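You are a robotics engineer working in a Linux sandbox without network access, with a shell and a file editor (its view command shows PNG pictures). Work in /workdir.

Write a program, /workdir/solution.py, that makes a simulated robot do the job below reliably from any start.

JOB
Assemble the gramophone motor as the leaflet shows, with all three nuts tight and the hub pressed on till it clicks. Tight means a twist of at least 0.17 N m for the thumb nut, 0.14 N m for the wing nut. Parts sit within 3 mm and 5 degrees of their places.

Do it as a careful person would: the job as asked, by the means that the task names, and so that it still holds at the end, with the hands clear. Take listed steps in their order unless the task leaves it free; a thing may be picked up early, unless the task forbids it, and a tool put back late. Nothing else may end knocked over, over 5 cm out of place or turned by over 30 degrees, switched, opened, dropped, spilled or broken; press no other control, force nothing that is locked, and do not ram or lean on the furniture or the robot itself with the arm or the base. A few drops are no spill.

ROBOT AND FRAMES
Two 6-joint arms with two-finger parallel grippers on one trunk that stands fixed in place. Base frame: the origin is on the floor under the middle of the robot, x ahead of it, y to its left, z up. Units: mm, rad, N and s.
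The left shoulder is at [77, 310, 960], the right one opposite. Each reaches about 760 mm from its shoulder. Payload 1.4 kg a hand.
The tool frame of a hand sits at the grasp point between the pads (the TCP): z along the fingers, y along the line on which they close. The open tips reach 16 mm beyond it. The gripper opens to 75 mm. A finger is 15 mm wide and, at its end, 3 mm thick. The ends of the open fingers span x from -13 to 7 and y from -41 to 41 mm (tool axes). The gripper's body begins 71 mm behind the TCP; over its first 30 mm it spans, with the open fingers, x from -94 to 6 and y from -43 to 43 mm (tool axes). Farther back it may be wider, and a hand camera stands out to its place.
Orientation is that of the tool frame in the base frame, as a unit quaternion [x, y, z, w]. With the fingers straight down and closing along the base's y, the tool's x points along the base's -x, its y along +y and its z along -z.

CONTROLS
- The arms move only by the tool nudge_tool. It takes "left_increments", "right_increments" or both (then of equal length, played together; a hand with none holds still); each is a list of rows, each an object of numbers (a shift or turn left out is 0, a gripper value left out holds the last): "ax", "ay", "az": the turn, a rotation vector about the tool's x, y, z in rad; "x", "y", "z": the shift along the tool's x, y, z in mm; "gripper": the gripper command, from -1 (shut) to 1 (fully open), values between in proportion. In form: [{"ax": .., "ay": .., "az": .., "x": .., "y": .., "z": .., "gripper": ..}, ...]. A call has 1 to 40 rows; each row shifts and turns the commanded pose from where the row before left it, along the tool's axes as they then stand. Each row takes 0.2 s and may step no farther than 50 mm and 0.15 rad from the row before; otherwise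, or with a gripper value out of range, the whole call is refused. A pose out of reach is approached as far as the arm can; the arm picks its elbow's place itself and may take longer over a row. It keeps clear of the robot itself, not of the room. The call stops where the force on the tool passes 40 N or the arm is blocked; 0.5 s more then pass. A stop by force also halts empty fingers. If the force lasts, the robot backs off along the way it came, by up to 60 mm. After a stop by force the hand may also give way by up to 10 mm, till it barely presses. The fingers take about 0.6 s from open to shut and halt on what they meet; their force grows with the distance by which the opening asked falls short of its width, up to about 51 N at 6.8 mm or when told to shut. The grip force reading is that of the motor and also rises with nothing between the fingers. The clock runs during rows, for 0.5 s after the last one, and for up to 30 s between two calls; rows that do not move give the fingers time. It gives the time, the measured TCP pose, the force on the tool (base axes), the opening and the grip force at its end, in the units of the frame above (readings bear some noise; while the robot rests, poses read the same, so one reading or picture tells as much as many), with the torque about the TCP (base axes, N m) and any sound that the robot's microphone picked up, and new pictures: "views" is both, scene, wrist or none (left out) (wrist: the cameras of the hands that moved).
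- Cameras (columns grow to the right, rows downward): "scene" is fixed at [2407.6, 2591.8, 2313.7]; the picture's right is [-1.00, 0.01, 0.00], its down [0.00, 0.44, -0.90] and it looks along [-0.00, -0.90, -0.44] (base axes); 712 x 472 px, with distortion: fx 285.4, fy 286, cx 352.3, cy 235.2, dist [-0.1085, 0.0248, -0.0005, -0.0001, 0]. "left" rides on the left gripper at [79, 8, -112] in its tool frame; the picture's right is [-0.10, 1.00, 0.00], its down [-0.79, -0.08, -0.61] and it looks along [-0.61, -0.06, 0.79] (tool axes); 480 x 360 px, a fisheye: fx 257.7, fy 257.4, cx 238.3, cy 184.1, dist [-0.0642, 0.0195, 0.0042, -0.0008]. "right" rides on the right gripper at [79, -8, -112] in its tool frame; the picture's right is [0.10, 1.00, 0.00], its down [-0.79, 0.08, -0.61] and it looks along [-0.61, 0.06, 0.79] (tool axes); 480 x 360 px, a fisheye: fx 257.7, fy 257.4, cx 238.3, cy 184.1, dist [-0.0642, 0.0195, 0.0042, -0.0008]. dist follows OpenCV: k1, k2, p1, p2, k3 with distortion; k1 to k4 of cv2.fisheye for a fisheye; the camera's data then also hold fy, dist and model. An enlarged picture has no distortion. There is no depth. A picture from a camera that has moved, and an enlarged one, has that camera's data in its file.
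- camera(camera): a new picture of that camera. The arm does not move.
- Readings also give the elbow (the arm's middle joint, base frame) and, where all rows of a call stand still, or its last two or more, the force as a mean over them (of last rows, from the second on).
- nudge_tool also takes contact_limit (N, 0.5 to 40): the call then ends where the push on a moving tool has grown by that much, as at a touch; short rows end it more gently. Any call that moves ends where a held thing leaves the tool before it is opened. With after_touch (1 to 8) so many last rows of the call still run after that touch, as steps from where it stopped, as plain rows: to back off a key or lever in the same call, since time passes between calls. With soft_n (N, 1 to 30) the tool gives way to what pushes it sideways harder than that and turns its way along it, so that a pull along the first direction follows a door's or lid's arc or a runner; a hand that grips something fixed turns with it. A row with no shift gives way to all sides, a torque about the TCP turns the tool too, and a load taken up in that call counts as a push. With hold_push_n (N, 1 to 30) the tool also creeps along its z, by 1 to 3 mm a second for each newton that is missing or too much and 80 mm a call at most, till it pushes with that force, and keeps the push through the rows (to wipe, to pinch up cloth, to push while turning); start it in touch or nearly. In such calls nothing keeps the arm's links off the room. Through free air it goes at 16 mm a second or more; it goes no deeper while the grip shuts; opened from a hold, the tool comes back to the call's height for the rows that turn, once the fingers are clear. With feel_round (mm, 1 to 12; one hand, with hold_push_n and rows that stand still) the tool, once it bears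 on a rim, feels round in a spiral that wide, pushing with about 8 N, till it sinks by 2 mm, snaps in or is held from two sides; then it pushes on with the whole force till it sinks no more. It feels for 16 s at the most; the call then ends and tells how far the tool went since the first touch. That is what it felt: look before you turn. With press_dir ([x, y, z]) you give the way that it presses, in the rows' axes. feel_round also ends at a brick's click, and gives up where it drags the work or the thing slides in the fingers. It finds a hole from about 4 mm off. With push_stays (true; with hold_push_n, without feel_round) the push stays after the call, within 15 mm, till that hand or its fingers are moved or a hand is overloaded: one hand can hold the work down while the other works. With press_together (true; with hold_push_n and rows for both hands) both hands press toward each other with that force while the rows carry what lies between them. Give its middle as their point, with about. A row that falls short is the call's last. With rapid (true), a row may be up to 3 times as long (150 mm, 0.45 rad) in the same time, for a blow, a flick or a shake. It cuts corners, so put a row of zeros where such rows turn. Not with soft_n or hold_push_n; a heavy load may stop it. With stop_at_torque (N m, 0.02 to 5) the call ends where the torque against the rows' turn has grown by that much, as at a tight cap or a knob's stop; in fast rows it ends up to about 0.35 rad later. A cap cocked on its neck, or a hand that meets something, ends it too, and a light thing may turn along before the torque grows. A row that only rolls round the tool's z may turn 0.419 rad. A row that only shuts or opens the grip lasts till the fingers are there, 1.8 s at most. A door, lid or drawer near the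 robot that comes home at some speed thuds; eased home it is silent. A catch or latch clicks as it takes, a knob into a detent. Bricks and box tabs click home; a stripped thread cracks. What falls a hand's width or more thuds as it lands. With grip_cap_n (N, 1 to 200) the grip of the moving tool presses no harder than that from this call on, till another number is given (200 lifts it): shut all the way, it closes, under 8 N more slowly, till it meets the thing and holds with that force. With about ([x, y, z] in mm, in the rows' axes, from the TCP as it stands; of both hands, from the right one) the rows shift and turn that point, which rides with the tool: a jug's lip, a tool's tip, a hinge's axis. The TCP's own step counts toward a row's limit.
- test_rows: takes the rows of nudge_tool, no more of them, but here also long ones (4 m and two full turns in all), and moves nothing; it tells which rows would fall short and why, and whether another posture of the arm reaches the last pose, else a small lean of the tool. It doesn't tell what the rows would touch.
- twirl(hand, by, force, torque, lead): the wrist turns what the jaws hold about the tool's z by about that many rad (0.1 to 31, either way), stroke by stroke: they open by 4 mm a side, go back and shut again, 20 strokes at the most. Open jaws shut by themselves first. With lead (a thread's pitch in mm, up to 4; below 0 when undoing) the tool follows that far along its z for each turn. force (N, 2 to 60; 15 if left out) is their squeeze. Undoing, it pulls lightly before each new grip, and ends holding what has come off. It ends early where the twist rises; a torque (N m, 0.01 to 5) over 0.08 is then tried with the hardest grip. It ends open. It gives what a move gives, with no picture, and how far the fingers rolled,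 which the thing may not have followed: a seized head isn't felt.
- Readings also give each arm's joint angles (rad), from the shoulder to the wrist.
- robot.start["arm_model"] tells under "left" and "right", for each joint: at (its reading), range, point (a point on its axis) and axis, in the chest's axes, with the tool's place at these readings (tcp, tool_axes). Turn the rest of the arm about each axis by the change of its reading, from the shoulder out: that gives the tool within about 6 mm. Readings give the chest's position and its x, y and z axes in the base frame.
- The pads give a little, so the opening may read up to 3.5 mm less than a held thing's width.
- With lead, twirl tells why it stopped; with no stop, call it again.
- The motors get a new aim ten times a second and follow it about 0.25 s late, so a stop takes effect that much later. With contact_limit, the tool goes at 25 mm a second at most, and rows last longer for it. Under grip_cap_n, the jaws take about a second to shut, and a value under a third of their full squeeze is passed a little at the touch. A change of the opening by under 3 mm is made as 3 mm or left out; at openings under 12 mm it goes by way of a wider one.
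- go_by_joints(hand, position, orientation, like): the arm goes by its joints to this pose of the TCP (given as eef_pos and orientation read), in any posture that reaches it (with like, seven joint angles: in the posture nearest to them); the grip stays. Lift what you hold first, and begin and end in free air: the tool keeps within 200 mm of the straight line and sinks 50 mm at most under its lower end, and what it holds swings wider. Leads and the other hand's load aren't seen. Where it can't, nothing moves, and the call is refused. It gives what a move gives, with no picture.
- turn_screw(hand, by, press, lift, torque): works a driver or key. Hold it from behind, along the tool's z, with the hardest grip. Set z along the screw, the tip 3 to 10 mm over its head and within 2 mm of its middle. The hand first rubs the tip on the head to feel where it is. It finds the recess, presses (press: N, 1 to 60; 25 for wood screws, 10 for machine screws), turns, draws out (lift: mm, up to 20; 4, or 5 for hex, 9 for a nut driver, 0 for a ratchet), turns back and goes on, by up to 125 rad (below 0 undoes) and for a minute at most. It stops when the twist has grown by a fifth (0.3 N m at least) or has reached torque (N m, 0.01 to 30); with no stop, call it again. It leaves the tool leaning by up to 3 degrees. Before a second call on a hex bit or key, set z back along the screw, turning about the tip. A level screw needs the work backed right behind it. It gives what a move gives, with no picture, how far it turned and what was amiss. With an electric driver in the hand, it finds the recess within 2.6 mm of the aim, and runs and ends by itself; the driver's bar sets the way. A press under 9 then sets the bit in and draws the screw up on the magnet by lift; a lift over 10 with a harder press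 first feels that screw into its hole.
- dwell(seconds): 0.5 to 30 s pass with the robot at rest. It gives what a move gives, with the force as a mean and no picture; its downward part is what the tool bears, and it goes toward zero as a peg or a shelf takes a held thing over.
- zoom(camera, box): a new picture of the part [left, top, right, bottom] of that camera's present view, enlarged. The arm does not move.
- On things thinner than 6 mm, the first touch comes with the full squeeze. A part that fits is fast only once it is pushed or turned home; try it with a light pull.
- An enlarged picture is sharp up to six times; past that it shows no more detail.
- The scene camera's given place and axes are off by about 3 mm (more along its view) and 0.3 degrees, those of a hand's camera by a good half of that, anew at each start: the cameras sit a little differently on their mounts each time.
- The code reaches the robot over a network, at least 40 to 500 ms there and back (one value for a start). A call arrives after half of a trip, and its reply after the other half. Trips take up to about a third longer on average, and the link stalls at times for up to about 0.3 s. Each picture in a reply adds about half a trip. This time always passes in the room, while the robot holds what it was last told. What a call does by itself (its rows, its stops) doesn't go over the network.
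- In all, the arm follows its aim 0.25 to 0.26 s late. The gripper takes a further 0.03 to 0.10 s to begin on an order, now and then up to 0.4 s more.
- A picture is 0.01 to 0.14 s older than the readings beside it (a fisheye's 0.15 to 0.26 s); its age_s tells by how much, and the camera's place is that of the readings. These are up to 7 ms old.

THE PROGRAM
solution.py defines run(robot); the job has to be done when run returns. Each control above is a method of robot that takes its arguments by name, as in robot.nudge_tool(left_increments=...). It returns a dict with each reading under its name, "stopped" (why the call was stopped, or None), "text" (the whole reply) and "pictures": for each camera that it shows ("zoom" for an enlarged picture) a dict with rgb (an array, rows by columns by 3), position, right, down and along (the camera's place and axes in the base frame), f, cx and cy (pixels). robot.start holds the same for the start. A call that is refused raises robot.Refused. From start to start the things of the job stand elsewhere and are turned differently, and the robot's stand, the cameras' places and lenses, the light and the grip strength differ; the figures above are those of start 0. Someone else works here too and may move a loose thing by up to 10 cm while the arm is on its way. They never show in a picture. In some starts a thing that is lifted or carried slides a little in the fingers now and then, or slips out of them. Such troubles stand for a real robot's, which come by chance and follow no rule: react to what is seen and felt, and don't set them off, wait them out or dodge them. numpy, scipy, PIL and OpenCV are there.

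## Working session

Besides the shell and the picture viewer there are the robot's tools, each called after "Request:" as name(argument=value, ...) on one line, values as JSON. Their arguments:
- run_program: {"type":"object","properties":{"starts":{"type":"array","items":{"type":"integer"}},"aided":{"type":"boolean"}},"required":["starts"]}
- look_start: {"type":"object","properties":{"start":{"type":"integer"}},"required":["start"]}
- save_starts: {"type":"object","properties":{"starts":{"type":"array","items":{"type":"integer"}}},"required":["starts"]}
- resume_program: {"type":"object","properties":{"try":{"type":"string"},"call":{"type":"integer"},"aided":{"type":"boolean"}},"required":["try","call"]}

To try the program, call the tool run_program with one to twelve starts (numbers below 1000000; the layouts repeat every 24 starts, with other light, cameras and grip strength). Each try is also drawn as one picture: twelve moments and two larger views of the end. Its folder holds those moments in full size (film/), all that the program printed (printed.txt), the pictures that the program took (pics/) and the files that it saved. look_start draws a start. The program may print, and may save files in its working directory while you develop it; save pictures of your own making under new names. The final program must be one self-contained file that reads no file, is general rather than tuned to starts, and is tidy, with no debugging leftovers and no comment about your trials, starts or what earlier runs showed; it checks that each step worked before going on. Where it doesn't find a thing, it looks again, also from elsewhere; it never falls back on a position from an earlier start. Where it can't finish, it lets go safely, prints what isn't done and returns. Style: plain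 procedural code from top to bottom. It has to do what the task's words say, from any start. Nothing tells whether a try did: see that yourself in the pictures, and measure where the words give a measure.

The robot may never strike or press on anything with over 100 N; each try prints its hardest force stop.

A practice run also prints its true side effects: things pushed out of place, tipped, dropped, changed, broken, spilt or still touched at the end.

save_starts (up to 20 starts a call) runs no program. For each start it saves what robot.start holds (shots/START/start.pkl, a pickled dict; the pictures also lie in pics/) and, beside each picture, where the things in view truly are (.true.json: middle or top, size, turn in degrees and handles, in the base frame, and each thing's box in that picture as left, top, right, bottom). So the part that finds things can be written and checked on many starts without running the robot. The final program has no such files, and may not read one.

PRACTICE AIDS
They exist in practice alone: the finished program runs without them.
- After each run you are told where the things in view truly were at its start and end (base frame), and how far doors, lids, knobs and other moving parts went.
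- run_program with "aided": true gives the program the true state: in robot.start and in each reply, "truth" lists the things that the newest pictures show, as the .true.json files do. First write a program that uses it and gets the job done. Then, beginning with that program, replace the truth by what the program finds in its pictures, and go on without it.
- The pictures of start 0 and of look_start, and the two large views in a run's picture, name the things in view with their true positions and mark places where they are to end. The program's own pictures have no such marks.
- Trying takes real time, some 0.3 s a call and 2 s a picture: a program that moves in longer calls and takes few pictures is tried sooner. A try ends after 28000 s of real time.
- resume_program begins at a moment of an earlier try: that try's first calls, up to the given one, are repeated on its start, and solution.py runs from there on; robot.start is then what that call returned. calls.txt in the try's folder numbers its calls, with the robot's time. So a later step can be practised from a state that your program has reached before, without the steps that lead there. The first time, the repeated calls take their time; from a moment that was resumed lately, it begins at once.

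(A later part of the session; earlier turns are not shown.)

```bash
cd /workdir; cat src/55_finding.py
```

```text
# ---------------------------------------------------------------- finding things

BENCH = (-182.0, 330.0, -480.0, 480.0)
LOOKOUTS = [(65, -260), (-110, -230), (-110, -30), (140, 80), (170, 280), (10, 270), (-110, 220), (-110, 30),
            (-90, -370), (-90, 370), (140, -90), (200, -330), (90, 400)]
PLATES = ('board', 'bed', 'peg board', 'bridge rest', 'bridge')      # a part may fall on top of these
SURE, LIKELY, POSSIBLE = 0.42, 0.24, 0.15                            # merits of a fit


def find_stand(name):
    """Finds the leaflet, the peg board or the bridge's rest, with the parts that are on it."""
    stand = job.things[name]
    group = joined([(stand.solid, np.eye(4))] + [(job.things[piece].solid, T) for piece, T in stand.load.items()])
    x, y, level = stand.region
    guesses = [shift(x + dx, y + dy, level) @ spin(yaw) for dx in (-70, 0, 70) for dy in (-70, 0, 70)
               for yaw in np.arange(-15, 16, 3) * DEG]
    for turn, dx, dy in ((0, 0, 0), (0.5, -40, 0), (-0.5, 0, 60), (0, -60, -60)):
        look_over(stand.hand, stand.lookout[0] + dx, stand.lookout[1] + dy, turn, stand.lookout[2])
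        view = wide_look(stand.hand)
        spread, blockers = (20, 20, 3, 0.01, 0.01, 0.1), [(assembly(), np.eye(4))]
        found = [grounded_at(view, T, level) for T in sweep(view, group, guesses, 50, 2.5, blockers)[:6]]
        result = best_fit([view], group, found, spread, search=6, blockers=blockers)
        result = fit([view], group, grounded_at(view, result.pose, level), spread, search=3, blockers=blockers)
        if result.score > 0.4:
            stand.pose = grounded_at(view, result.pose, level)
            for piece, T in stand.load.items():
                job.things[piece].pose = stand.pose @ T
            return True
    return False


def grounded_at(view, T, level):
    """The upright pose on a level that looks most like T."""
    return pose(p=on_level(view, project(view, T[:3, 3]), level)) @ spin(heading(T))


def known_shapes(margin, without=(), plates=True):
    """The things whose place is known, swollen by a margin; with their flat tops or without."""
    shapes = []
    for name, thing in job.things.items():
        if thing.pose is not None and name not in ('board', *without):
            m = swollen(thing.solid, margin)
            m.hulls = m.hulls[1:] if name in PLATES and not plates else m.hulls
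            shapes.append((m, thing.pose))
    return shapes


def is_occupied(point, without=()):
    return any(touches(m, apply(inv(T), [point]), 2) for m, T in known_shapes(0, without))


def odd_spots(view, on_plates):
    """Places on the bench that show edges of more than one direction and are not a known thing's,
    the plainest first."""
    xs, ys = np.arange(*BENCH[:2], 2.0), np.arange(*BENCH[2:], 2.0)
    grid = np.stack(np.meshgrid(xs, ys, BOARD_TOP, indexing='ij'), -1)[:, :, 0]
    pixels = project(view, grid).astype(np.float32)
    free = cv2.remap(view.keep, pixels, None, cv2.INTER_NEAREST) > 0
    free &= np.linalg.norm(grid - view.camera[:3, 3], axis=2) < 430
    free[free] = in_sight(view, grid[free], known_shapes(3, plates=not on_plates))
    free = cv2.erode(free.astype(np.uint8), np.ones((5, 5)))
    plan = cv2.remap(np.log(view.smooth + 30), pixels, None, cv2.INTER_LINEAR)
    gx, gy = (cv2.Sobel(plan, -1, dx, 1 - dx, scale=0.125) * free[..., None] for dx in (1, 0))
    xx, xy, yy = (cv2.GaussianBlur(term.sum(2), (0, 0), 4) for term in (gx * gx, gx * gy, gy * gy))
    odd = np.sqrt(np.maximum((xx + yy) / 2 - np.hypot((xx - yy) / 2, xy), 0))
    peaks = (odd == cv2.dilate(odd, np.ones((13, 13)))) & (odd > 0.07)
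    corners = np.vstack([apply(T, corners_of(m)) for m, T in standing_things()])
    corners = on_level(view, project(view, corners), BOARD_TOP)
    apart = np.linalg.norm(grid[peaks][:, None] - corners, axis=2).min(1)
    return grid[peaks][np.argsort(-odd[peaks] * np.clip(apart / 20, 0.3, 1))]


def floors_for(names):
    """Two reliefs of the other things: a part that lies on them keeps over the first and meets the second."""
    return [relief(standing_things(['unexplored', *names]), margin) for margin in (-7, 4)]


def way_to_floor(m, T, ray, floors):
    """How far the solid has to move along the ray to neither stick in the floor nor hang over it."""
    steps = np.arange(-60, 60, 0.5)
    points = apply(T, np.vstack([corners_of(m), m.edges[::8, POINT]])) + steps[:, None, None] * ray
    steps = steps[(clearance(floors[0], points) > -0.3) & (clearance(floors[1], points) < 0.3)]
    return min(steps, key=abs, default=60.0)


def nearest_like(thing, A, B):
    """Of the poses in which a part looks as at A, the one that is turned least from B."""
    A = max((A @ like for like in thing.likes), key=lambda T: np.trace(T[:3, :3].T @ B[:3, :3]))
    return pose(turn_onto(B[:3, 2], A[:3, 2]) @ B[:3, :3], A[:3, 3]) if is_round(thing) else A


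def alike(thing, A, B, distance, angle):
    if np.linalg.norm(middle_of(thing.solid, A) - middle_of(thing.solid, B)) > distance:
        return False
    return np.linalg.norm(untwist(nearest_like(thing, A, B) @ inv(B))[3:]) < angle


def candidates(view, name, middle, any_way, floors):
    """Poses around a point in which the part's outline suits the picture: as it was last seen and as
    it lies on a level floor or, with any_way, tipped over a step and turned any way."""
    thing, blockers, found = job.things[name], blockers_of(name), []
    m, ray, size = thing.solid, unit(middle - view.camera[:3, 3]), size_of(thing.solid)

    def add(turns, count, **options):
        poses = [pose(R, middle - middle_of(m, pose(R))) for R in turns]
        poses = sweep(view, m, poses, 14 + size / 3, size / 55, blockers, **options)
        found.extend(islice((T for T in poses if not any(alike(thing, T, other, 5, 0.25) for other in found)), count))

    if not any_way:
        if thing.pose is not None:
            found.append(sweep(view, m, [thing.pose], 8, size / 55, blockers)[0])
            add([thing.pose[:3, :3]], 1)
        for side, _ in rests(name):
            count = 1 if is_round(thing) and abs(side[2]) > 0.99 else int(max(36, size / 2))
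            add([rot(2 * np.pi * i / count * UP) @ turn_onto(side, -UP) for i in range(count)], 1)
        return found
    around = spokes(np.arange(24) * np.pi / 12)
    uphill = level_under(floors[1], middle + (size / 3 + 14) * around) @ around
    if is_round(thing) and np.linalg.norm(uphill) > 10:
        for flat in (0, np.pi):
            add([rot((flat + tilt) * unit(np.cross(uphill, UP))) for tilt in np.arange(10, 70, 4) * DEG], 2)
    if is_round(thing):
        sides = spokes(np.arange(0.1, np.pi, 0.17))[:, [1, 2, 0]]
    else:
        levels = (np.arange(120) + 0.5) / 60 - 1
        sides = spokes(np.arange(120) * 2.4) * np.sqrt(1 - levels ** 2)[:, None] + np.outer(levels, UP)
    add([turn_onto(side, -ray) for side in sides], 3 if is_round(thing) else 5, rolls=np.arange(30) * np.pi / 15)
    return found


def rested(view, name, T, floors):
    """Fits of a part near the pose T: as it is, and settled on a side. The merit counts how likely it lies so."""
    thing, blockers, results = job.things[name], blockers_of(name), []
    m, middle, side = thing.solid, middle_of(thing.solid, T), settled(thing, -T[2, :3])
    ray, uneven = unit(middle - view.camera[:3, 3]), np.ptp(level_under(floors[1], apply(T, corners_of(m)))) > 5
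    ways = [(T, 0.15, -0.05 if uneven else -0.2)]
    if angle_between(side, -T[2, :3]) < 0.5:
        flat = turned(T, turn_onto(T[:3, :3] @ side, -UP), middle)
        shaky = not any(slant > 0 and same_side(thing, side, rest) for rest, slant in rests(name))
        ways.append((flat, 0.01, -0.08 * shaky) if abs(side[2]) > 0.99 else (flat, 0.03, -0.02 - 0.08 * shaky))
    for start, tilt, bonus in ways:
        result = fit([view], m, start, (8, 8, 8, tilt, tilt, 0.2), search=1.5, blockers=blockers)
        step = way_to_floor(m, result.pose, ray, floors)
        result.pose, result.name = pose(p=(step - np.clip(0.4 * step, -2, 2)) * ray) @ result.pose, name
        result.merit = result.score + bonus - 0.03 * (T[2, 2] < -0.5) - (step / 45) ** 2
        results.append(result)
    return results


def without_others(view, names, stray):
    """The view without the other known things, except within stray mm of where a named part was last seen."""
    coarse = np.indices(np.array(view.keep.shape[::-1]) // 4).reshape(2, -1).T * 4 + 1.5
    ends = on_level(view, coarse, TABLE_TOP - 5)
    clear = in_sight(view, ends, known_shapes(2, names, plates=False))
    for thing in (job.things[name] for name in names):
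        if thing.pose is not None:
            clear |= in_sight(view, ends) & behind(view, swollen(thing.solid, stray), thing.pose, ends)
    clear = cv2.resize(clear.reshape(view.keep.shape[1] // 4, -1).T.astype(np.float32), view.keep.shape[::-1])
    return SimpleNamespace(**{**vars(view), 'keep': view.keep * clear})


def recognise(view, names, spot, stray=10):
    """The best fit of any of the named parts that lies at the spot, or None.
    A fit counts for less where it leaves edges close around it unexplained."""
    eye, floors, results = view.camera[:3, 3], floors_for(names), []
    longest = max(42, *(job.things[name].longest + 12 for name in names))
    view, pixels = without_lines(without_others(view, names, stray), longest / pixel_size(view, spot))
    marks = on_level(view, pixels, TABLE_TOP - 5)
    marks = marks[in_sight(view, marks, known_shapes(4, names))]
    sight_line = eye + np.arange(70, 1500)[:, None] * unit(spot - eye)
    drops = sight_line[:, 2] - np.minimum(level_under(floors[0], sight_line), 105)
    for any_way in (False, True):
        for name in names:
            m, blockers = job.things[name].solid, blockers_of(name)
            middle = sight_line[np.argmax(drops < min(size_of(m) / 6, 15))]
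            for T in candidates(view, name, middle, any_way, floors):
                rough = fit([view], m, T, (10, 10, 8, 0.3, 0.3, 0.3), search=size_of(m) / 25, blockers=blockers)
                for result in rested(view, name, rough.pose, floors) if rough.score > 0.2 else []:
                    inner, outer = (behind(view, swollen(m, by), result.pose, marks) for by in (3.5, 14))
                    unexplained = (outer & ~inner).sum()
                    result.merit -= 0.6 * unexplained / (unexplained + max(inner.sum(), 3 * result.found) + 20)
                    result.middle = middle_of(m, result.pose)
                    if not is_occupied(result.middle, names):
                        results.append(result)
        if any(result.merit > SURE + 0.06 for result in results):
            break
    return max(results, key=lambda result: result.merit, default=None)


def identify(hand, names, spot, stray=10):
    """Looks closely at a spot. Gives the fit of the named part that may lie there, or None."""
    view = look(hand, spot, max(size_of(job.things[name].solid) for name in names) + 25 + 2 * stray)
    result = recognise(view, names, spot, stray)
    return result if result is not None and result.merit > POSSIBLE else None


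def nearer_hand(x, y):
    return min(HANDS, key=lambda hand: np.hypot(*apply(job.bases[hand], shoulder(hand))[:2] - (x, y)))


def second_look(names, point, turn, stray=10):
    """Looks at a point from close by, turned so far from the arm's direction. Gives what is seen, or None."""
    hand = nearer_hand(*point[:2])
    look_over(hand, *point[:2], turn * HANDS[hand], 200, max(point[2] - 20, BOARD_TOP))
    result = identify(hand, names, point, stray)
    return result if result is not None and result.merit > LIKELY else None


def same_place(a, b):
    return np.linalg.norm(a.middle - b.middle) < 15


def search_for(names, lookouts, on_plates):
    """Looks for loose parts from one lookout after another, and then from other sides. What is not
    plain at first sight is looked at again."""
    for turn, distance in ((0, 290), (0.7, 250), (-0.7, 250)):
        looked_at = np.zeros((0, 3))
        for x, y in lookouts:
            hand, doubts = nearer_hand(x, y), []
            look_over(hand, x, y, turn, distance)
            view = wide_look(hand)
            for spot in odd_spots(view, on_plates)[:8]:
                fresh = (np.linalg.norm(looked_at - spot, axis=1) < 14).sum() < 2
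                if unknown(names) and fresh and in_sight(view, spot[None], known_shapes(8, plates=not on_plates))[0]:
                    looked_at, result = np.vstack([looked_at, spot]), identify(hand, unknown(names), spot)
                    if result is not None and result.merit > SURE:
                        job.things[result.name].pose = result.pose
                    elif result is not None and not any(same_place(result, other) for other in doubts):
                        doubts.append(result)
            for doubt in sorted(doubts, key=lambda doubt: -doubt.merit):
                if unknown(names) and not is_occupied(doubt.middle):
                    result = second_look(unknown(names), doubt.middle, 0.6 - turn)
                    if result is not None and (result.merit > SURE or same_place(result, doubt)):
                        job.things[result.name].pose = result.pose
            if not unknown(names):
                return
    raise Stuck('not found: ' + ', '.join(unknown(names)))


def unknown(names):
    return [name for name in names if job.things[name].pose is None]


def stand_of(name):
    return next((stand for stand in job.stands if name in job.things[stand].load), None)


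def find_on_top(name, point):
    """Looks from one side after another for a part that may have fallen onto the tall things under
    a point. Tells whether two looks show it in the same place."""
    thing, level = job.things[name], level_under(relief(standing_things([name]), 10), point)
    if level < BOARD_TOP + 30:
        return False
    middle, sights = np.r_[point[:2], min(point[2], level + 8)], []
    thing.pose = pose(p=middle - middle_of(thing.solid, np.eye(4)))
    for turn in (0, 0.6, -0.6, 1.2, -1.2, 0.3):
        result = second_look([name], middle_of(thing.solid, thing.pose), turn, stray=30)
        if result is not None:
            agreed = any(alike(thing, result.pose, sight.pose, 10, 0.4) for sight in sights)
            sights.append(result)
            thing.pose = (result if agreed else max(sights, key=lambda sight: sight.merit)).pose
            if agreed:
                return True
    return False


def bridge_in(views, x, y):
    """The best fit of the upright bridge near a place, to all the views. Its holes count fourfold."""
    m, blockers = job.things['bridge'].solid, [(assembly(), np.eye(4))]
    spread, results = (20, 20, 20, 0.2, 0.2, 0.2), []
    m = with_edges(m, np.vstack([m.edges] + 3 * [m.edges[(abs(m.edges[:, :2]) < (15, 110)).all(1)]]))
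    lies = [(10 + 116 * abs(pitch), pitch) for pitch in (0, 0.22, -0.22, 0.45, -0.45)] + [(100, 0)]
    guesses = [shift(x, y, level) @ spin(yaw) @ pose(rot([pitch, 0, 0]))
               for yaw in np.arange(0, 360, 4) * DEG for level, pitch in lies]
    for view in views:
        found = sweep(view, m, guesses, 110, 2.5, blockers)[:10]
        rough = best_fit([view], m, found, spread, search=8, blockers=blockers)
        for yaw in (0, np.pi):
            result = fit(views, m, rough.pose @ spin(yaw), spread, search=6, blockers=blockers)
            result.score = score_in(views, m, result.pose, blockers)
            results.append(result)
    return max(results, key=lambda result: result.score)


def score_in(views, m, T, blockers=()):
    return np.mean([fit([view], m, T, (2, 2, 2, 0.01, 0.01, 0.01), blockers=blockers).score for view in views])


def find_bridge(places):
    """Many edges are as straight as the bridge's, so views from three sides have to agree on it, and show its pins."""
    thing = job.things['bridge']
    pins = with_edges(thing.solid, thing.solid.edges[thing.solid.edges[:, 2] > 9])
    for x, y in places:
        hand, views = nearer_hand(x, y), []
        for turn in (-0.6, 0, 0.6):
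            look_over(hand, x, y, turn, 330)
            views.append(look(hand, (x, y, 20), 400))
        result = bridge_in(views, x, y)
        near = np.linalg.norm(result.pose[:2, 3] - (x, y)) < 110
        if near and result.score > 0.5 and score_in(views, pins, result.pose) > 0.12:
            thing.pose = result.pose
            return
    raise Stuck('the bridge was not found lying with its pins up')


def find_again(name, point):
    """Finds a part that is missed, beginning around the point where it was last known to be.
    A stand near that point may have moved as well, with the part or without it."""
    print('Looking for the', name)
    thing = job.things[name]
    for stand in ('peg board', 'bridge rest'):
        before, load = job.things[stand].pose, job.things[stand].load
        if np.linalg.norm(before[:2, 3] - point[:2]) < 220 and find_stand(stand):
            motion = untwist(inv(before) @ job.things[stand].pose)
            if name in load and np.linalg.norm(motion * [1, 1, 1, 0, 0, 100]) > 12:
                return
        load.pop(name, None)
    if name != 'bridge' and find_on_top(name, point):
        return
    thing.pose = None
    places = [point[:2] + way for way in ((0, 0), (-70, 0), (0, 80), (0, -80))]
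    places += sorted(LOOKOUTS, key=lambda place: np.linalg.norm(place - point[:2]))
    if name == 'bridge':
        find_bridge(places)
    else:
        search_for([name], places, on_plates=True)


def look_again(name, turn):
    """Makes sure of how a part lies, from another side."""
    thing = job.things[name]
    middle = middle_of(thing.solid, thing.pose)
    result = None if name == 'bridge' else second_look([name], middle, turn)
    if result is None:
        find_again(name, middle)
    else:
        thing.pose = result.pose


def survey():
    """Learns the arms' errors and where everything lies."""
    for hand in HANDS:
        calibrate(hand)
        for name in job.stands:
            if job.things[name].hand == hand and not find_stand(name):
                raise Stuck(f'the {name} was not found')
    search_for(unknown(job.parts), LOOKOUTS, on_plates=False)
    del job.things['unexplored']
    left, right = job.things['left thumb nut'], job.things['right thumb nut']
    left.pose, right.pose = sorted([left.pose, right.pose], key=lambda T: -T[1, 3])
```

```bash
cd /workdir; cat src/60_grips.py
```

```text
# ---------------------------------------------------------------- the parts, and how they can be held

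ANY_TURN = [spin(angle) for angle in np.arange(24) * np.pi / 12]
LEAN_STEP, LEAN_STEPS = 5 * DEG, 72
FIRM, LIGHT = 200, 5        # caps on the squeeze, N


def part(m, weight, seat, rise, grips, likes=ANY_TURN, thread=0.0, tight=0.0):
    """seat is where it belongs and rise how far above that it meets its post. likes are the motions that
    leave it the same. A nut slides down till thread mm over its seat, and is tightened to tight N m."""
    longest = np.ptp(corners_of(m), axis=0)[2 if len(likes) > 1 else 1:].max()
    centre = np.average([lump.mean(0) for lump in m.lumps], 0, [ConvexHull(lump).volume for lump in m.lumps])
    planes = ConvexHull(corners_of(m) - centre).equations
    return SimpleNamespace(solid=m, pose=None, fixed=False, weight=weight, seat=seat, rise=rise, grips=grips,
                           likes=likes, thread=thread, tight=tight, longest=longest, centre=centre, failures=[],
                           faces=planes[:, :3] / -planes[:, 3:])


def is_round(thing):
    return len(thing.likes) > 2


def round_grip(level, width, bite, cost=0.0):
    """bite is how far the tips reach past the grip's centre."""
    return [SimpleNamespace(centre=(0, 0, level), turn=np.eye(3), width=width, bite=bite, cost=cost, squeeze=FIRM)]


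def flat_grip(centres, closing, width, bite, cost=0.0, squeeze=FIRM):
    """closing is the part's direction along which the fingers close. A light grip can slide a part, but not lift it."""
    return [SimpleNamespace(centre=centre, turn=turn_onto((0, 1, 0), way * np.array(closing)), width=width, bite=bite,
                            cost=cost, squeeze=squeeze) for centre in centres for way in (1, -1)]


def pinches(centre, length):
    """Light grips on the ends of a part that lies along x; they may be askew, and off its middle."""
    grips, skews = [], ((-0.1, 0), (0.16, 0), (0.5, 0), (-0.5, 0), (0, 0.5), (0, -0.5))
    for skew, y, z in product(skews, (-4.5, 0, 4.5), (-6, 0, 6)):
        R = turn_onto((1, 0, 0), (1, *skew))
        cost = (abs(y) + abs(z)) / 5 + 10 * (1 - R[0, 0])
        grips += flat_grip([centre + R @ (0, y, z)], R[:, 0], length, 4, cost, LIGHT)
    return grips


def make_parts():
    """The parts in the leaflet's order."""
    pillar, nut, one_way = round_grip(46, 16, 14), round_grip(9, 23.4, 6), [np.eye(4)]
    either_end = ANY_TURN + [pose(rot([np.pi, 0, 0]), (0, 0, 62)) @ T for T in ANY_TURN]
    return {
        'barrel': part(make_barrel(), 3.6, shift(0, ARBOR, WASHER_TOP), 87,
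                       round_grip(24, 58, 8) + round_grip(2, 72, 6, 3)),
        'spindle': part(make_spindle(), 0.5, shift(0, BUSH, PLATE_TOP), 20,
                        round_grip(74, 6.9, 14) + round_grip(42, 17, 5, 1.5)),
        'second wheel': part(make_second_wheel(), 1.4, shift(0, WHEEL_POST, WASHER_TOP), 67,
                             round_grip(50, 17.7, 6) + round_grip(18, 12.6, 6, 1.5) + round_grip(38, 55, 6, 2)),
        'governor': part(make_governor(), 0.75, shift(0, GOVERNOR_POST, WASHER_TOP), 67,
                         round_grip(54, 32, 9) + round_grip(8, 10, 5, 1.5)),
        'brake': part(make_brake(), 0.5, shift(BRAKE_X, np.mean(BRAKE_PINS), PLATE_TOP), 9,
                      flat_grip([(-2, 0, 47)], (0, 1, 0), 13.6, 11)
                      + flat_grip([(0.5, 0, 32)], (1, 0, 0), 12.6, 6, 1.5)
                      + flat_grip([(0.5, 0, 24)], (0, 1, 0), 13.6, 6, 2)
                      + flat_grip([(0, 0, 5)], (0, 1, 0), 37.7, 6, 2.5), one_way),
        'left pillar': part(make_pillar(), 0.75, shift(0, STUD, PLATE_TOP), 87, pillar, either_end),
        'right pillar': part(make_pillar(), 0.75, shift(0, -STUD, PLATE_TOP), 87, pillar, either_end),
        'bridge': part(make_bridge(), 2.0, shift(0, 0, BRIDGE_LEVEL), 28,
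                       flat_grip([(0, 0, 4)], (1, 0, 0), 40, 7)
                       + flat_grip([(0, -20, 4), (0, 20, 4)], (1, 0, 0), 40, 7, 3), one_way),
        'left thumb nut': part(make_thumb_nut(), 0.3, shift(0, STUD, BRIDGE_TOP), 17, nut, thread=6, tight=0.3),
        'right thumb nut': part(make_thumb_nut(), 0.3, shift(0, -STUD, BRIDGE_TOP), 17, nut, thread=6, tight=0.3),
        'pawl': part(make_pawl(), 0.1, shift(*PAWL_PIN, BRIDGE_TOP) @ spin(167 * DEG), 11,
                     flat_grip([(1, 0, 6)], (0, 1, 0), 10.9, 4)
                     + flat_grip([(7.6, -0.7, 5)], (1, -0.1, 0), 26.2, 4, 1)
                     + flat_grip([(14, 0.5, 6)], (0, 1, 0), 7, 4, 2.5)
                     + flat_grip([(1, 0, 5), (13, 0.5, 5)], UP, 10, 3, 2)
                     + pinches((7.5, -0.3, 5), 26), one_way),
        'ratchet': part(make_ratchet(), 0.4, shift(0, ARBOR, BRIDGE_TOP), 19, round_grip(5, 37.5, 4)),
        'wing nut': part(make_wing_nut(), 0.2, shift(0, ARBOR, BRIDGE_TOP + 8), 11,
                         flat_grip([(0, 0, 14)], (0, 1, 0), 41.8, 7)
                         + flat_grip([(5.5, 0, 5.75)], UP, 11.5, 3, 2)
                         + flat_grip([(0, 0, 14)], (0.14, 1, 0), 41.8, 7, 0.1)
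                         + flat_grip([(0, 0, 14)], (-0.14, 1, 0), 41.8, 7, 0.1),
                         [spin(0), spin(np.pi)], thread=7.5, tight=0.25),
        'hub': part(make_hub(), 0.8, shift(0, BUSH, 94), 12, round_grip(17, 48, 7) + round_grip(5, 21.6, 4, 1.5)),
    }


def make_stands():
    """What else stands on the bench: in which region, which hand looks for it from where, and what is on it."""
    def stand(m, region, hand, lookout, load):
        return SimpleNamespace(solid=m, pose=None, fixed=False, region=region, hand=hand, lookout=lookout, load=load)

    return {'bridge rest': stand(make_bridge_rest(), (0, 270, BOARD_TOP), 'left', (10, 270, 290),
                                 {'bridge': shift(0, 0, 10)}),
            'leaflet': stand(make_leaflet(), (220, 0, TABLE_TOP), 'left', (400, 60, 450), {}),
            'peg board': stand(make_peg_board(), (50, -270, BOARD_TOP), 'right', (65, -260, 290),
                               {name: shift(x, y, 8) for name, (x, y) in PEGS.items()})}


def settled(thing, side):
    """The side on which a part comes to rest when it is let go with the given side down."""
    for _ in range(12):
        side = unit(thing.faces[(thing.faces @ side).argmax()])
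    return side


def same_side(thing, a, b):
    if is_round(thing):
        return any(abs(angle_between(T[:3, :3] @ a, UP) - angle_between(b, UP)) < 0.1 for T in thing.likes[::24])
    return any(angle_between(T[:3, :3] @ a, b) < 0.35 for T in thing.likes)


@lru_cache(maxsize=None)
def rests(name):
    """The sides on which a part lies firmly, each with the slant, in steps, from which it falls back onto it."""
    thing, found = job.things[name], []
    for face in thing.faces[np.argsort(-np.linalg.norm(thing.faces, axis=1))]:
        side = settled(thing, face)
        if not any(same_side(thing, side, other) for other, _ in found):
            around = spokes(np.arange(8) * np.pi / 4) @ turn_onto(UP, side).T
            firm = [all(same_side(thing, settled(thing, rot(tilt * axis) @ side), side) for axis in around)
                    for tilt in (np.arange(7) + 1.5) * LEAN_STEP]
            found.append((side, (firm + [False]).index(False) - 1))
    return [(side, slant) for side, slant in found if slant >= 0]


def grip_pose(grip, lean, bite):
    """The tool's pose in the part's frame; lean counts in steps."""
    return pose(grip.turn @ downward(0, lean * LEAN_STEP), grip.centre) @ shift(0, 0, bite - TIP)


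def touches(m, points, margin):
    x, y, radius, z0, z1 = m.rods.T
    inside = ((np.hypot(points[:, :1] - x, points[:, 1:2] - y) < radius + margin)
              & (points[:, 2:] > z0 - margin) & (points[:, 2:] < z1 + margin)).any()
    return inside or any(((points @ planes[:, :3].T + planes[:, 3]) < margin).all(1).any() for planes in m.hulls)


@lru_cache(maxsize=None)
def own_grips(name, squeeze):
    """The (grip, lean) in which the hand keeps clear of the part itself, with the tool's pose."""
    thing = job.things[name]
    every = [(number, lean, grip_pose(grip, lean, grip.bite)) for number, grip in enumerate(thing.grips)
             for lean in range(LEAN_STEPS) if grip.squeeze == squeeze]
    return [(number, lean, G) for number, lean, G in every
            if not touches(thing.solid, apply(G, hand_points(thing.grips[number].width + 3)), 0.5)]


def reliefs(name):
    """The relief of all but one part: with a narrow margin, and with a comfortable one."""
    return [relief(standing_things([name]), margin) for margin in (2, 7)]


def headroom(T, points, heights):
    """How high the hand is over the things; only its tips may come close."""
    return clearance(heights, apply(T, points) - np.outer(np.clip((TIP - 4 - points[:, 2]) / 4, 0, 4), UP))


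def strain(hand, T, rise, weight):
    """How awkward it is for the arm to carry a weight up and down from a pose; infinite if it cannot."""
    low = joints_for(hand, T)
    if room_in_joints(low) < 0.03:
        return np.inf
    high = joints_for(hand, shift(0, 0, rise) @ T)
    room = min(room_in_joints(low), room_in_joints(high), JOINT_HIGH[3] - high[3] - 0.02 * weight)
    if room < 0.03:
        return np.inf
    return 0.08 / room + 0.15 * low[5] ** 2 + 0.5 * (low[4] - np.pi / 2) ** 2


def risk_of(thing, tool, room_lacking):
    """The cost of a grip that is cramped or like one that has failed. Where grips have failed, room counts for more."""
    offsets = [untwist(inv(failed) @ tool) / [30, 30, 30, 0.4, 0.4, 0.4] for failed in thing.failures]
    care = 1 + min(2, sum(np.linalg.norm(offset[:3]) < 1 for offset in offsets))
    return care * np.clip(room_lacking / 4, 0, care) + sum(np.linalg.norm(offset) < 1 for offset in offsets)


def ways_to_hold(name, poses, rise, slack, maps, most_slant=0.6, hands=HANDS, squeeze=FIRM):
    """For each (hand, grip, lean), the easiest way to hold the part at one of the poses, with the
    fingers slack mm wider than it and the line on which they close nearly level."""
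    thing, ways, ups = job.things[name], {}, np.array([T[2, :3] for T in poses])
    for number, lean, G in own_grips(name, squeeze):
        grip = thing.grips[number]
        points = hand_points(min(grip.width + slack, FULL_GAP))
        tip_slopes, slants, steepnesses = (-ups @ G[:3, :3]).T
        for i in np.flatnonzero((steepnesses > np.cos(68 * DEG)) & (abs(slants) < most_slant)):
            costs = {hand: strain(hand, poses[i] @ G, rise, thing.weight) for hand in hands}
            if min(costs.values()) == np.inf:
                continue
            lift = max(0, 0.5 - headroom(poses[i] @ G, points, maps[0]))
            if lift > grip.bite * steepnesses[i] + 6 * abs(tip_slopes[i]) - 2.5:
                continue
            tool = shift(0, 0, lift) @ poses[i] @ G
            cost = (grip.cost + 4 * (1 - steepnesses[i]) + 8 * max(0, tip_slopes[i] - 0.65) + abs(slants[i])
                    + 0.15 * lift + risk_of(thing, tool, -headroom(tool, points, maps[1])))
            for hand in hands:
                key, total = (hand, number, lean), cost + costs[hand]
                if total < (ways[key].cost if key in ways else np.inf) and not near_trunk(hand, tool, points):
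                    ways[key] = SimpleNamespace(cost=total, pose=poses[i], up=tool[2, :3], lift=lift, rest=None)
    return ways


def best_move(name, picks, puts):
    """The cheapest grip that suits both ends, or None."""
    shared = [key for key in picks if key in puts]
    if not shared:
        return None
    hand, number, lean = key = min(shared, key=lambda key: picks[key].cost + puts[key].cost)
    pick, put, grip = picks[key], puts[key], job.things[name].grips[number]
    away = pick.lift * pick.up + max(0, put.lift - pick.lift * pick.up @ put.up) * put.up
    return SimpleNamespace(hand=hand, cost=pick.cost + put.cost, start=pick.pose, goal=put.pose, rest=put.rest,
                           grip=grip_pose(grip, lean, grip.bite) @ pose(p=away), centre=grip.centre,
                           width=grip.width, bite=grip.bite, squeeze=grip.squeeze)


def poses_like(thing, T):
    """The poses in which a part lies as at T; those of a round part include some with a level y axis."""
    if is_round(thing):
        x, y, z = T[:3, 2]
        T = pose(rot(np.arctan2(y, x) * UP) @ rot([0, np.arctan2(np.hypot(x, y), z), 0]), T[:3, 3])
    return [T @ like for like in thing.likes]


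def seat_poses(thing):
    return [thing.seat @ turn for turn in (ANY_TURN if len(thing.likes) > 1 else thing.likes)]


def lowered(m, T, level):
    """The pose, moved up or down till the solid stands on that level."""
    return shift(0, 0, level - apply(T, corners_of(m))[:, 2].min()) @ T


def free_spots(radius, heights):
    """Roomy places on the board: one between the arms, and one before the left and the right arm."""
    room = cv2.distanceTransform((abs(heights - BOARD_TOP) < 1).astype(np.uint8), cv2.DIST_L2, 5) * CELL - radius
    places = np.indices(CELLS).transpose(1, 2, 0) * CELL + CORNER
    spots = []
    for y in (0, 260, -260):
        handy = apply(job.bases['left'], (370, y, 750))[:2]
        worth = np.minimum(room, 45) - 0.25 * np.linalg.norm(places - handy, axis=2)
        spots.append(places[np.unravel_index(np.where(room > 6, worth, worth - 1000).argmax(), CELLS)])
    return spots


def stops_for(name, maps):
    """Where and how the part could be set down on the way to be gripped anew: the ways to hold it
    there, and by how many steps it may be set down aslant."""
    thing, stops = job.things[name], []
    for (x, y), hands in zip(free_spots(size_of(thing.solid) / 3, maps[0]), (HANDS, ['left'], ['right'])):
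        for side, slant in rests(name):
            T = pose(turn_onto(side, -UP))
            T = lowered(thing.solid, pose(p=-middle_of(thing.solid, T)) @ T, BOARD_TOP)
            for turn in ANY_TURN[::24 if is_round(thing) and abs(side[2]) > 0.99 else 2]:
                poses = poses_like(thing, shift(x, y, 0) @ turn @ T)
                stops.append((ways_to_hold(name, poses, 45, 12, maps, 0.2, hands), slant))
    return stops


@lru_cache(maxsize=None)
def slants_for(name, number, side, most):
    """The slants, in steps, at which a part in a grip may be let go to lie on a side, each with a cost.
    As a last resort, a very light part is stood on end to topple onto that side."""
    thing, grip = job.things[name], job.things[name].grips[number]
    found = [(slant, 2 / (most + 1) + 0.2 * abs(slant) + 2 * (slant / (most + 1)) ** 2)
             for slant in range(-most, most + 1)]
    for way in (1, -1) if thing.weight < 0.15 else ():
        for steps in range(most + 1, LEAN_STEPS // 3):
            further = grip_pose(grip, way * (steps + 3), TIP) @ inv(grip_pose(grip, 0, TIP))
            if not same_side(thing, settled(thing, further[:3, :3] @ side), side):
                break
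            found.append((way * steps, 10 + 0.3 * steps))
    return found


def with_set_downs(name, puts, stops):
    """Adds to the ways of putting the part those that set it down at a stop from which it can go on.
    There the fingertips may meet the board a little before the part does."""
    thing, more = job.things[name], dict(puts)
    for ways, most in stops:
        onward = best_move(name, ways, puts)
        for (hand, number, lean), way in ways.items() if onward else ():
            grip = thing.grips[number]
            for slant, risk in slants_for(name, number, tuple(-way.pose[2, :3].round(3)), most):
                key, cost = (hand, number, (lean + slant) % LEAN_STEPS), way.cost + onward.cost + 2 + risk
                if key not in more or cost < more[key].cost:
                    T = way.pose @ grip_pose(grip, lean, TIP) @ inv(grip_pose(grip, lean + slant, TIP))
                    more[key] = SimpleNamespace(cost=cost, pose=T, up=way.up, lift=max(0, way.lift - 3), rest=way.pose)
    return more


def on_floor(name, T):
    """The pose, moved up or down till the part lies on what is under it."""
    return shift(0, 0, np.clip(way_to_floor(job.things[name].solid, T, UP, floors_for([name])), -15, 15)) @ T


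def ways_to_drag(name, T, maps):
    """Level shifts that take a part from T over free ground to where it can be gripped, the best first."""
    thing, ways = job.things[name], []
    corners = apply(T, corners_of(thing.solid))
    for length, direction in product((15, 30, 55, 85), spokes(np.arange(8) * np.pi / 4)):
        path = corners + np.linspace(8, length, 8)[:, None, None] * direction
        if path[..., 0].min() > BENCH[0] and level_under(maps[0], path).max() < corners[:, 2].min() + 4:
            there = on_floor(name, pose(p=length * direction) @ T)
            picks = ways_to_hold(name, poses_like(thing, there), 45, 12, maps)
            ways += [(min(pick.cost for pick in picks.values()) + length / 30, length * direction)] if picks else []
    return [way for _, way in sorted(ways, key=lambda way: way[0])]


def plan_slide(name, T, maps):
    """How a light grip can slide a part from T to a better place, or None."""
    picks = ways_to_hold(name, [T], 45, 12, maps, squeeze=LIGHT)
    moves = (best_move(name, picks, ways_to_hold(name, [pose(p=way) @ T], 45, 12, maps, squeeze=LIGHT))
             for way in (ways_to_drag(name, T, maps) if picks else ()))
    return next(filter(None, moves), None)


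def plan_move(name):
    """The next move that brings the part nearer to its seat: straight there, to a stop on the way,
    or out of a place where it is hard to grip."""
    thing, maps = job.things[name], reliefs(name)
    T = thing.pose if is_raised(name) else on_floor(name, thing.pose)
    picks = ways_to_hold(name, poses_like(thing, T), 45, 12, maps)
    puts = ways_to_hold(name, seat_poses(thing), thing.rise + 14, 8, maps)
    move = best_move(name, picks, puts)
    if picks and (move is None or move.cost > 5):
        stops = stops_for(name, maps)
        for _ in range(4):
            puts = with_set_downs(name, puts, stops)
        move = best_move(name, picks, puts)
    if (move is None or len(thing.failures) > 3) and T[2, 3] < BOARD_TOP + 15:
        move = plan_slide(name, T, maps) or move
    return move


def plan_drag(name):
    """How the shut fingertips can bear on a part and draw it to a better place, or None."""
    thing, maps, points, plans = job.things[name], reliefs(name), hand_points(0.0), []
    top, tips = apply(thing.pose, thing.centre), points[points[:, 2] == TIP]
    top[2] = level_under(relief([(thing.solid, thing.pose)], 2), top)
    leans = 0, 0.35, 0.6, 0.75, 0.85, 0.95, 1, 1.05
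    for way in ways_to_drag(name, thing.pose, maps):
        for hand, turn, lean, roll in product(HANDS, np.linspace(-1.2, 1.2, 5), leans, (0, -1.2, 1.2, -1.57, 1.57)):
            R = downward(bearing(hand, top) + turn, lean) @ rot([0, 0, roll])
            lowest = tips[tips @ R[2] < (tips @ R[2]).min() + 0.5].mean(0)
            ends = [pose(R, top - R @ lowest + share * way) for share in (0, 1)]
            cost = max(strain(hand, T, 35, 0) for T in ends) + 2 * lean
            clear = (headroom(T, points, maps[0]) > 0 and not near_trunk(hand, T, points) for T in ends)
            if cost < np.inf and all(clear):
                plans.append(SimpleNamespace(cost=cost, hand=hand, tool=ends[0], way=way))
        if plans:
            break
    return min(plans, key=lambda plan: plan.cost, default=None)
```

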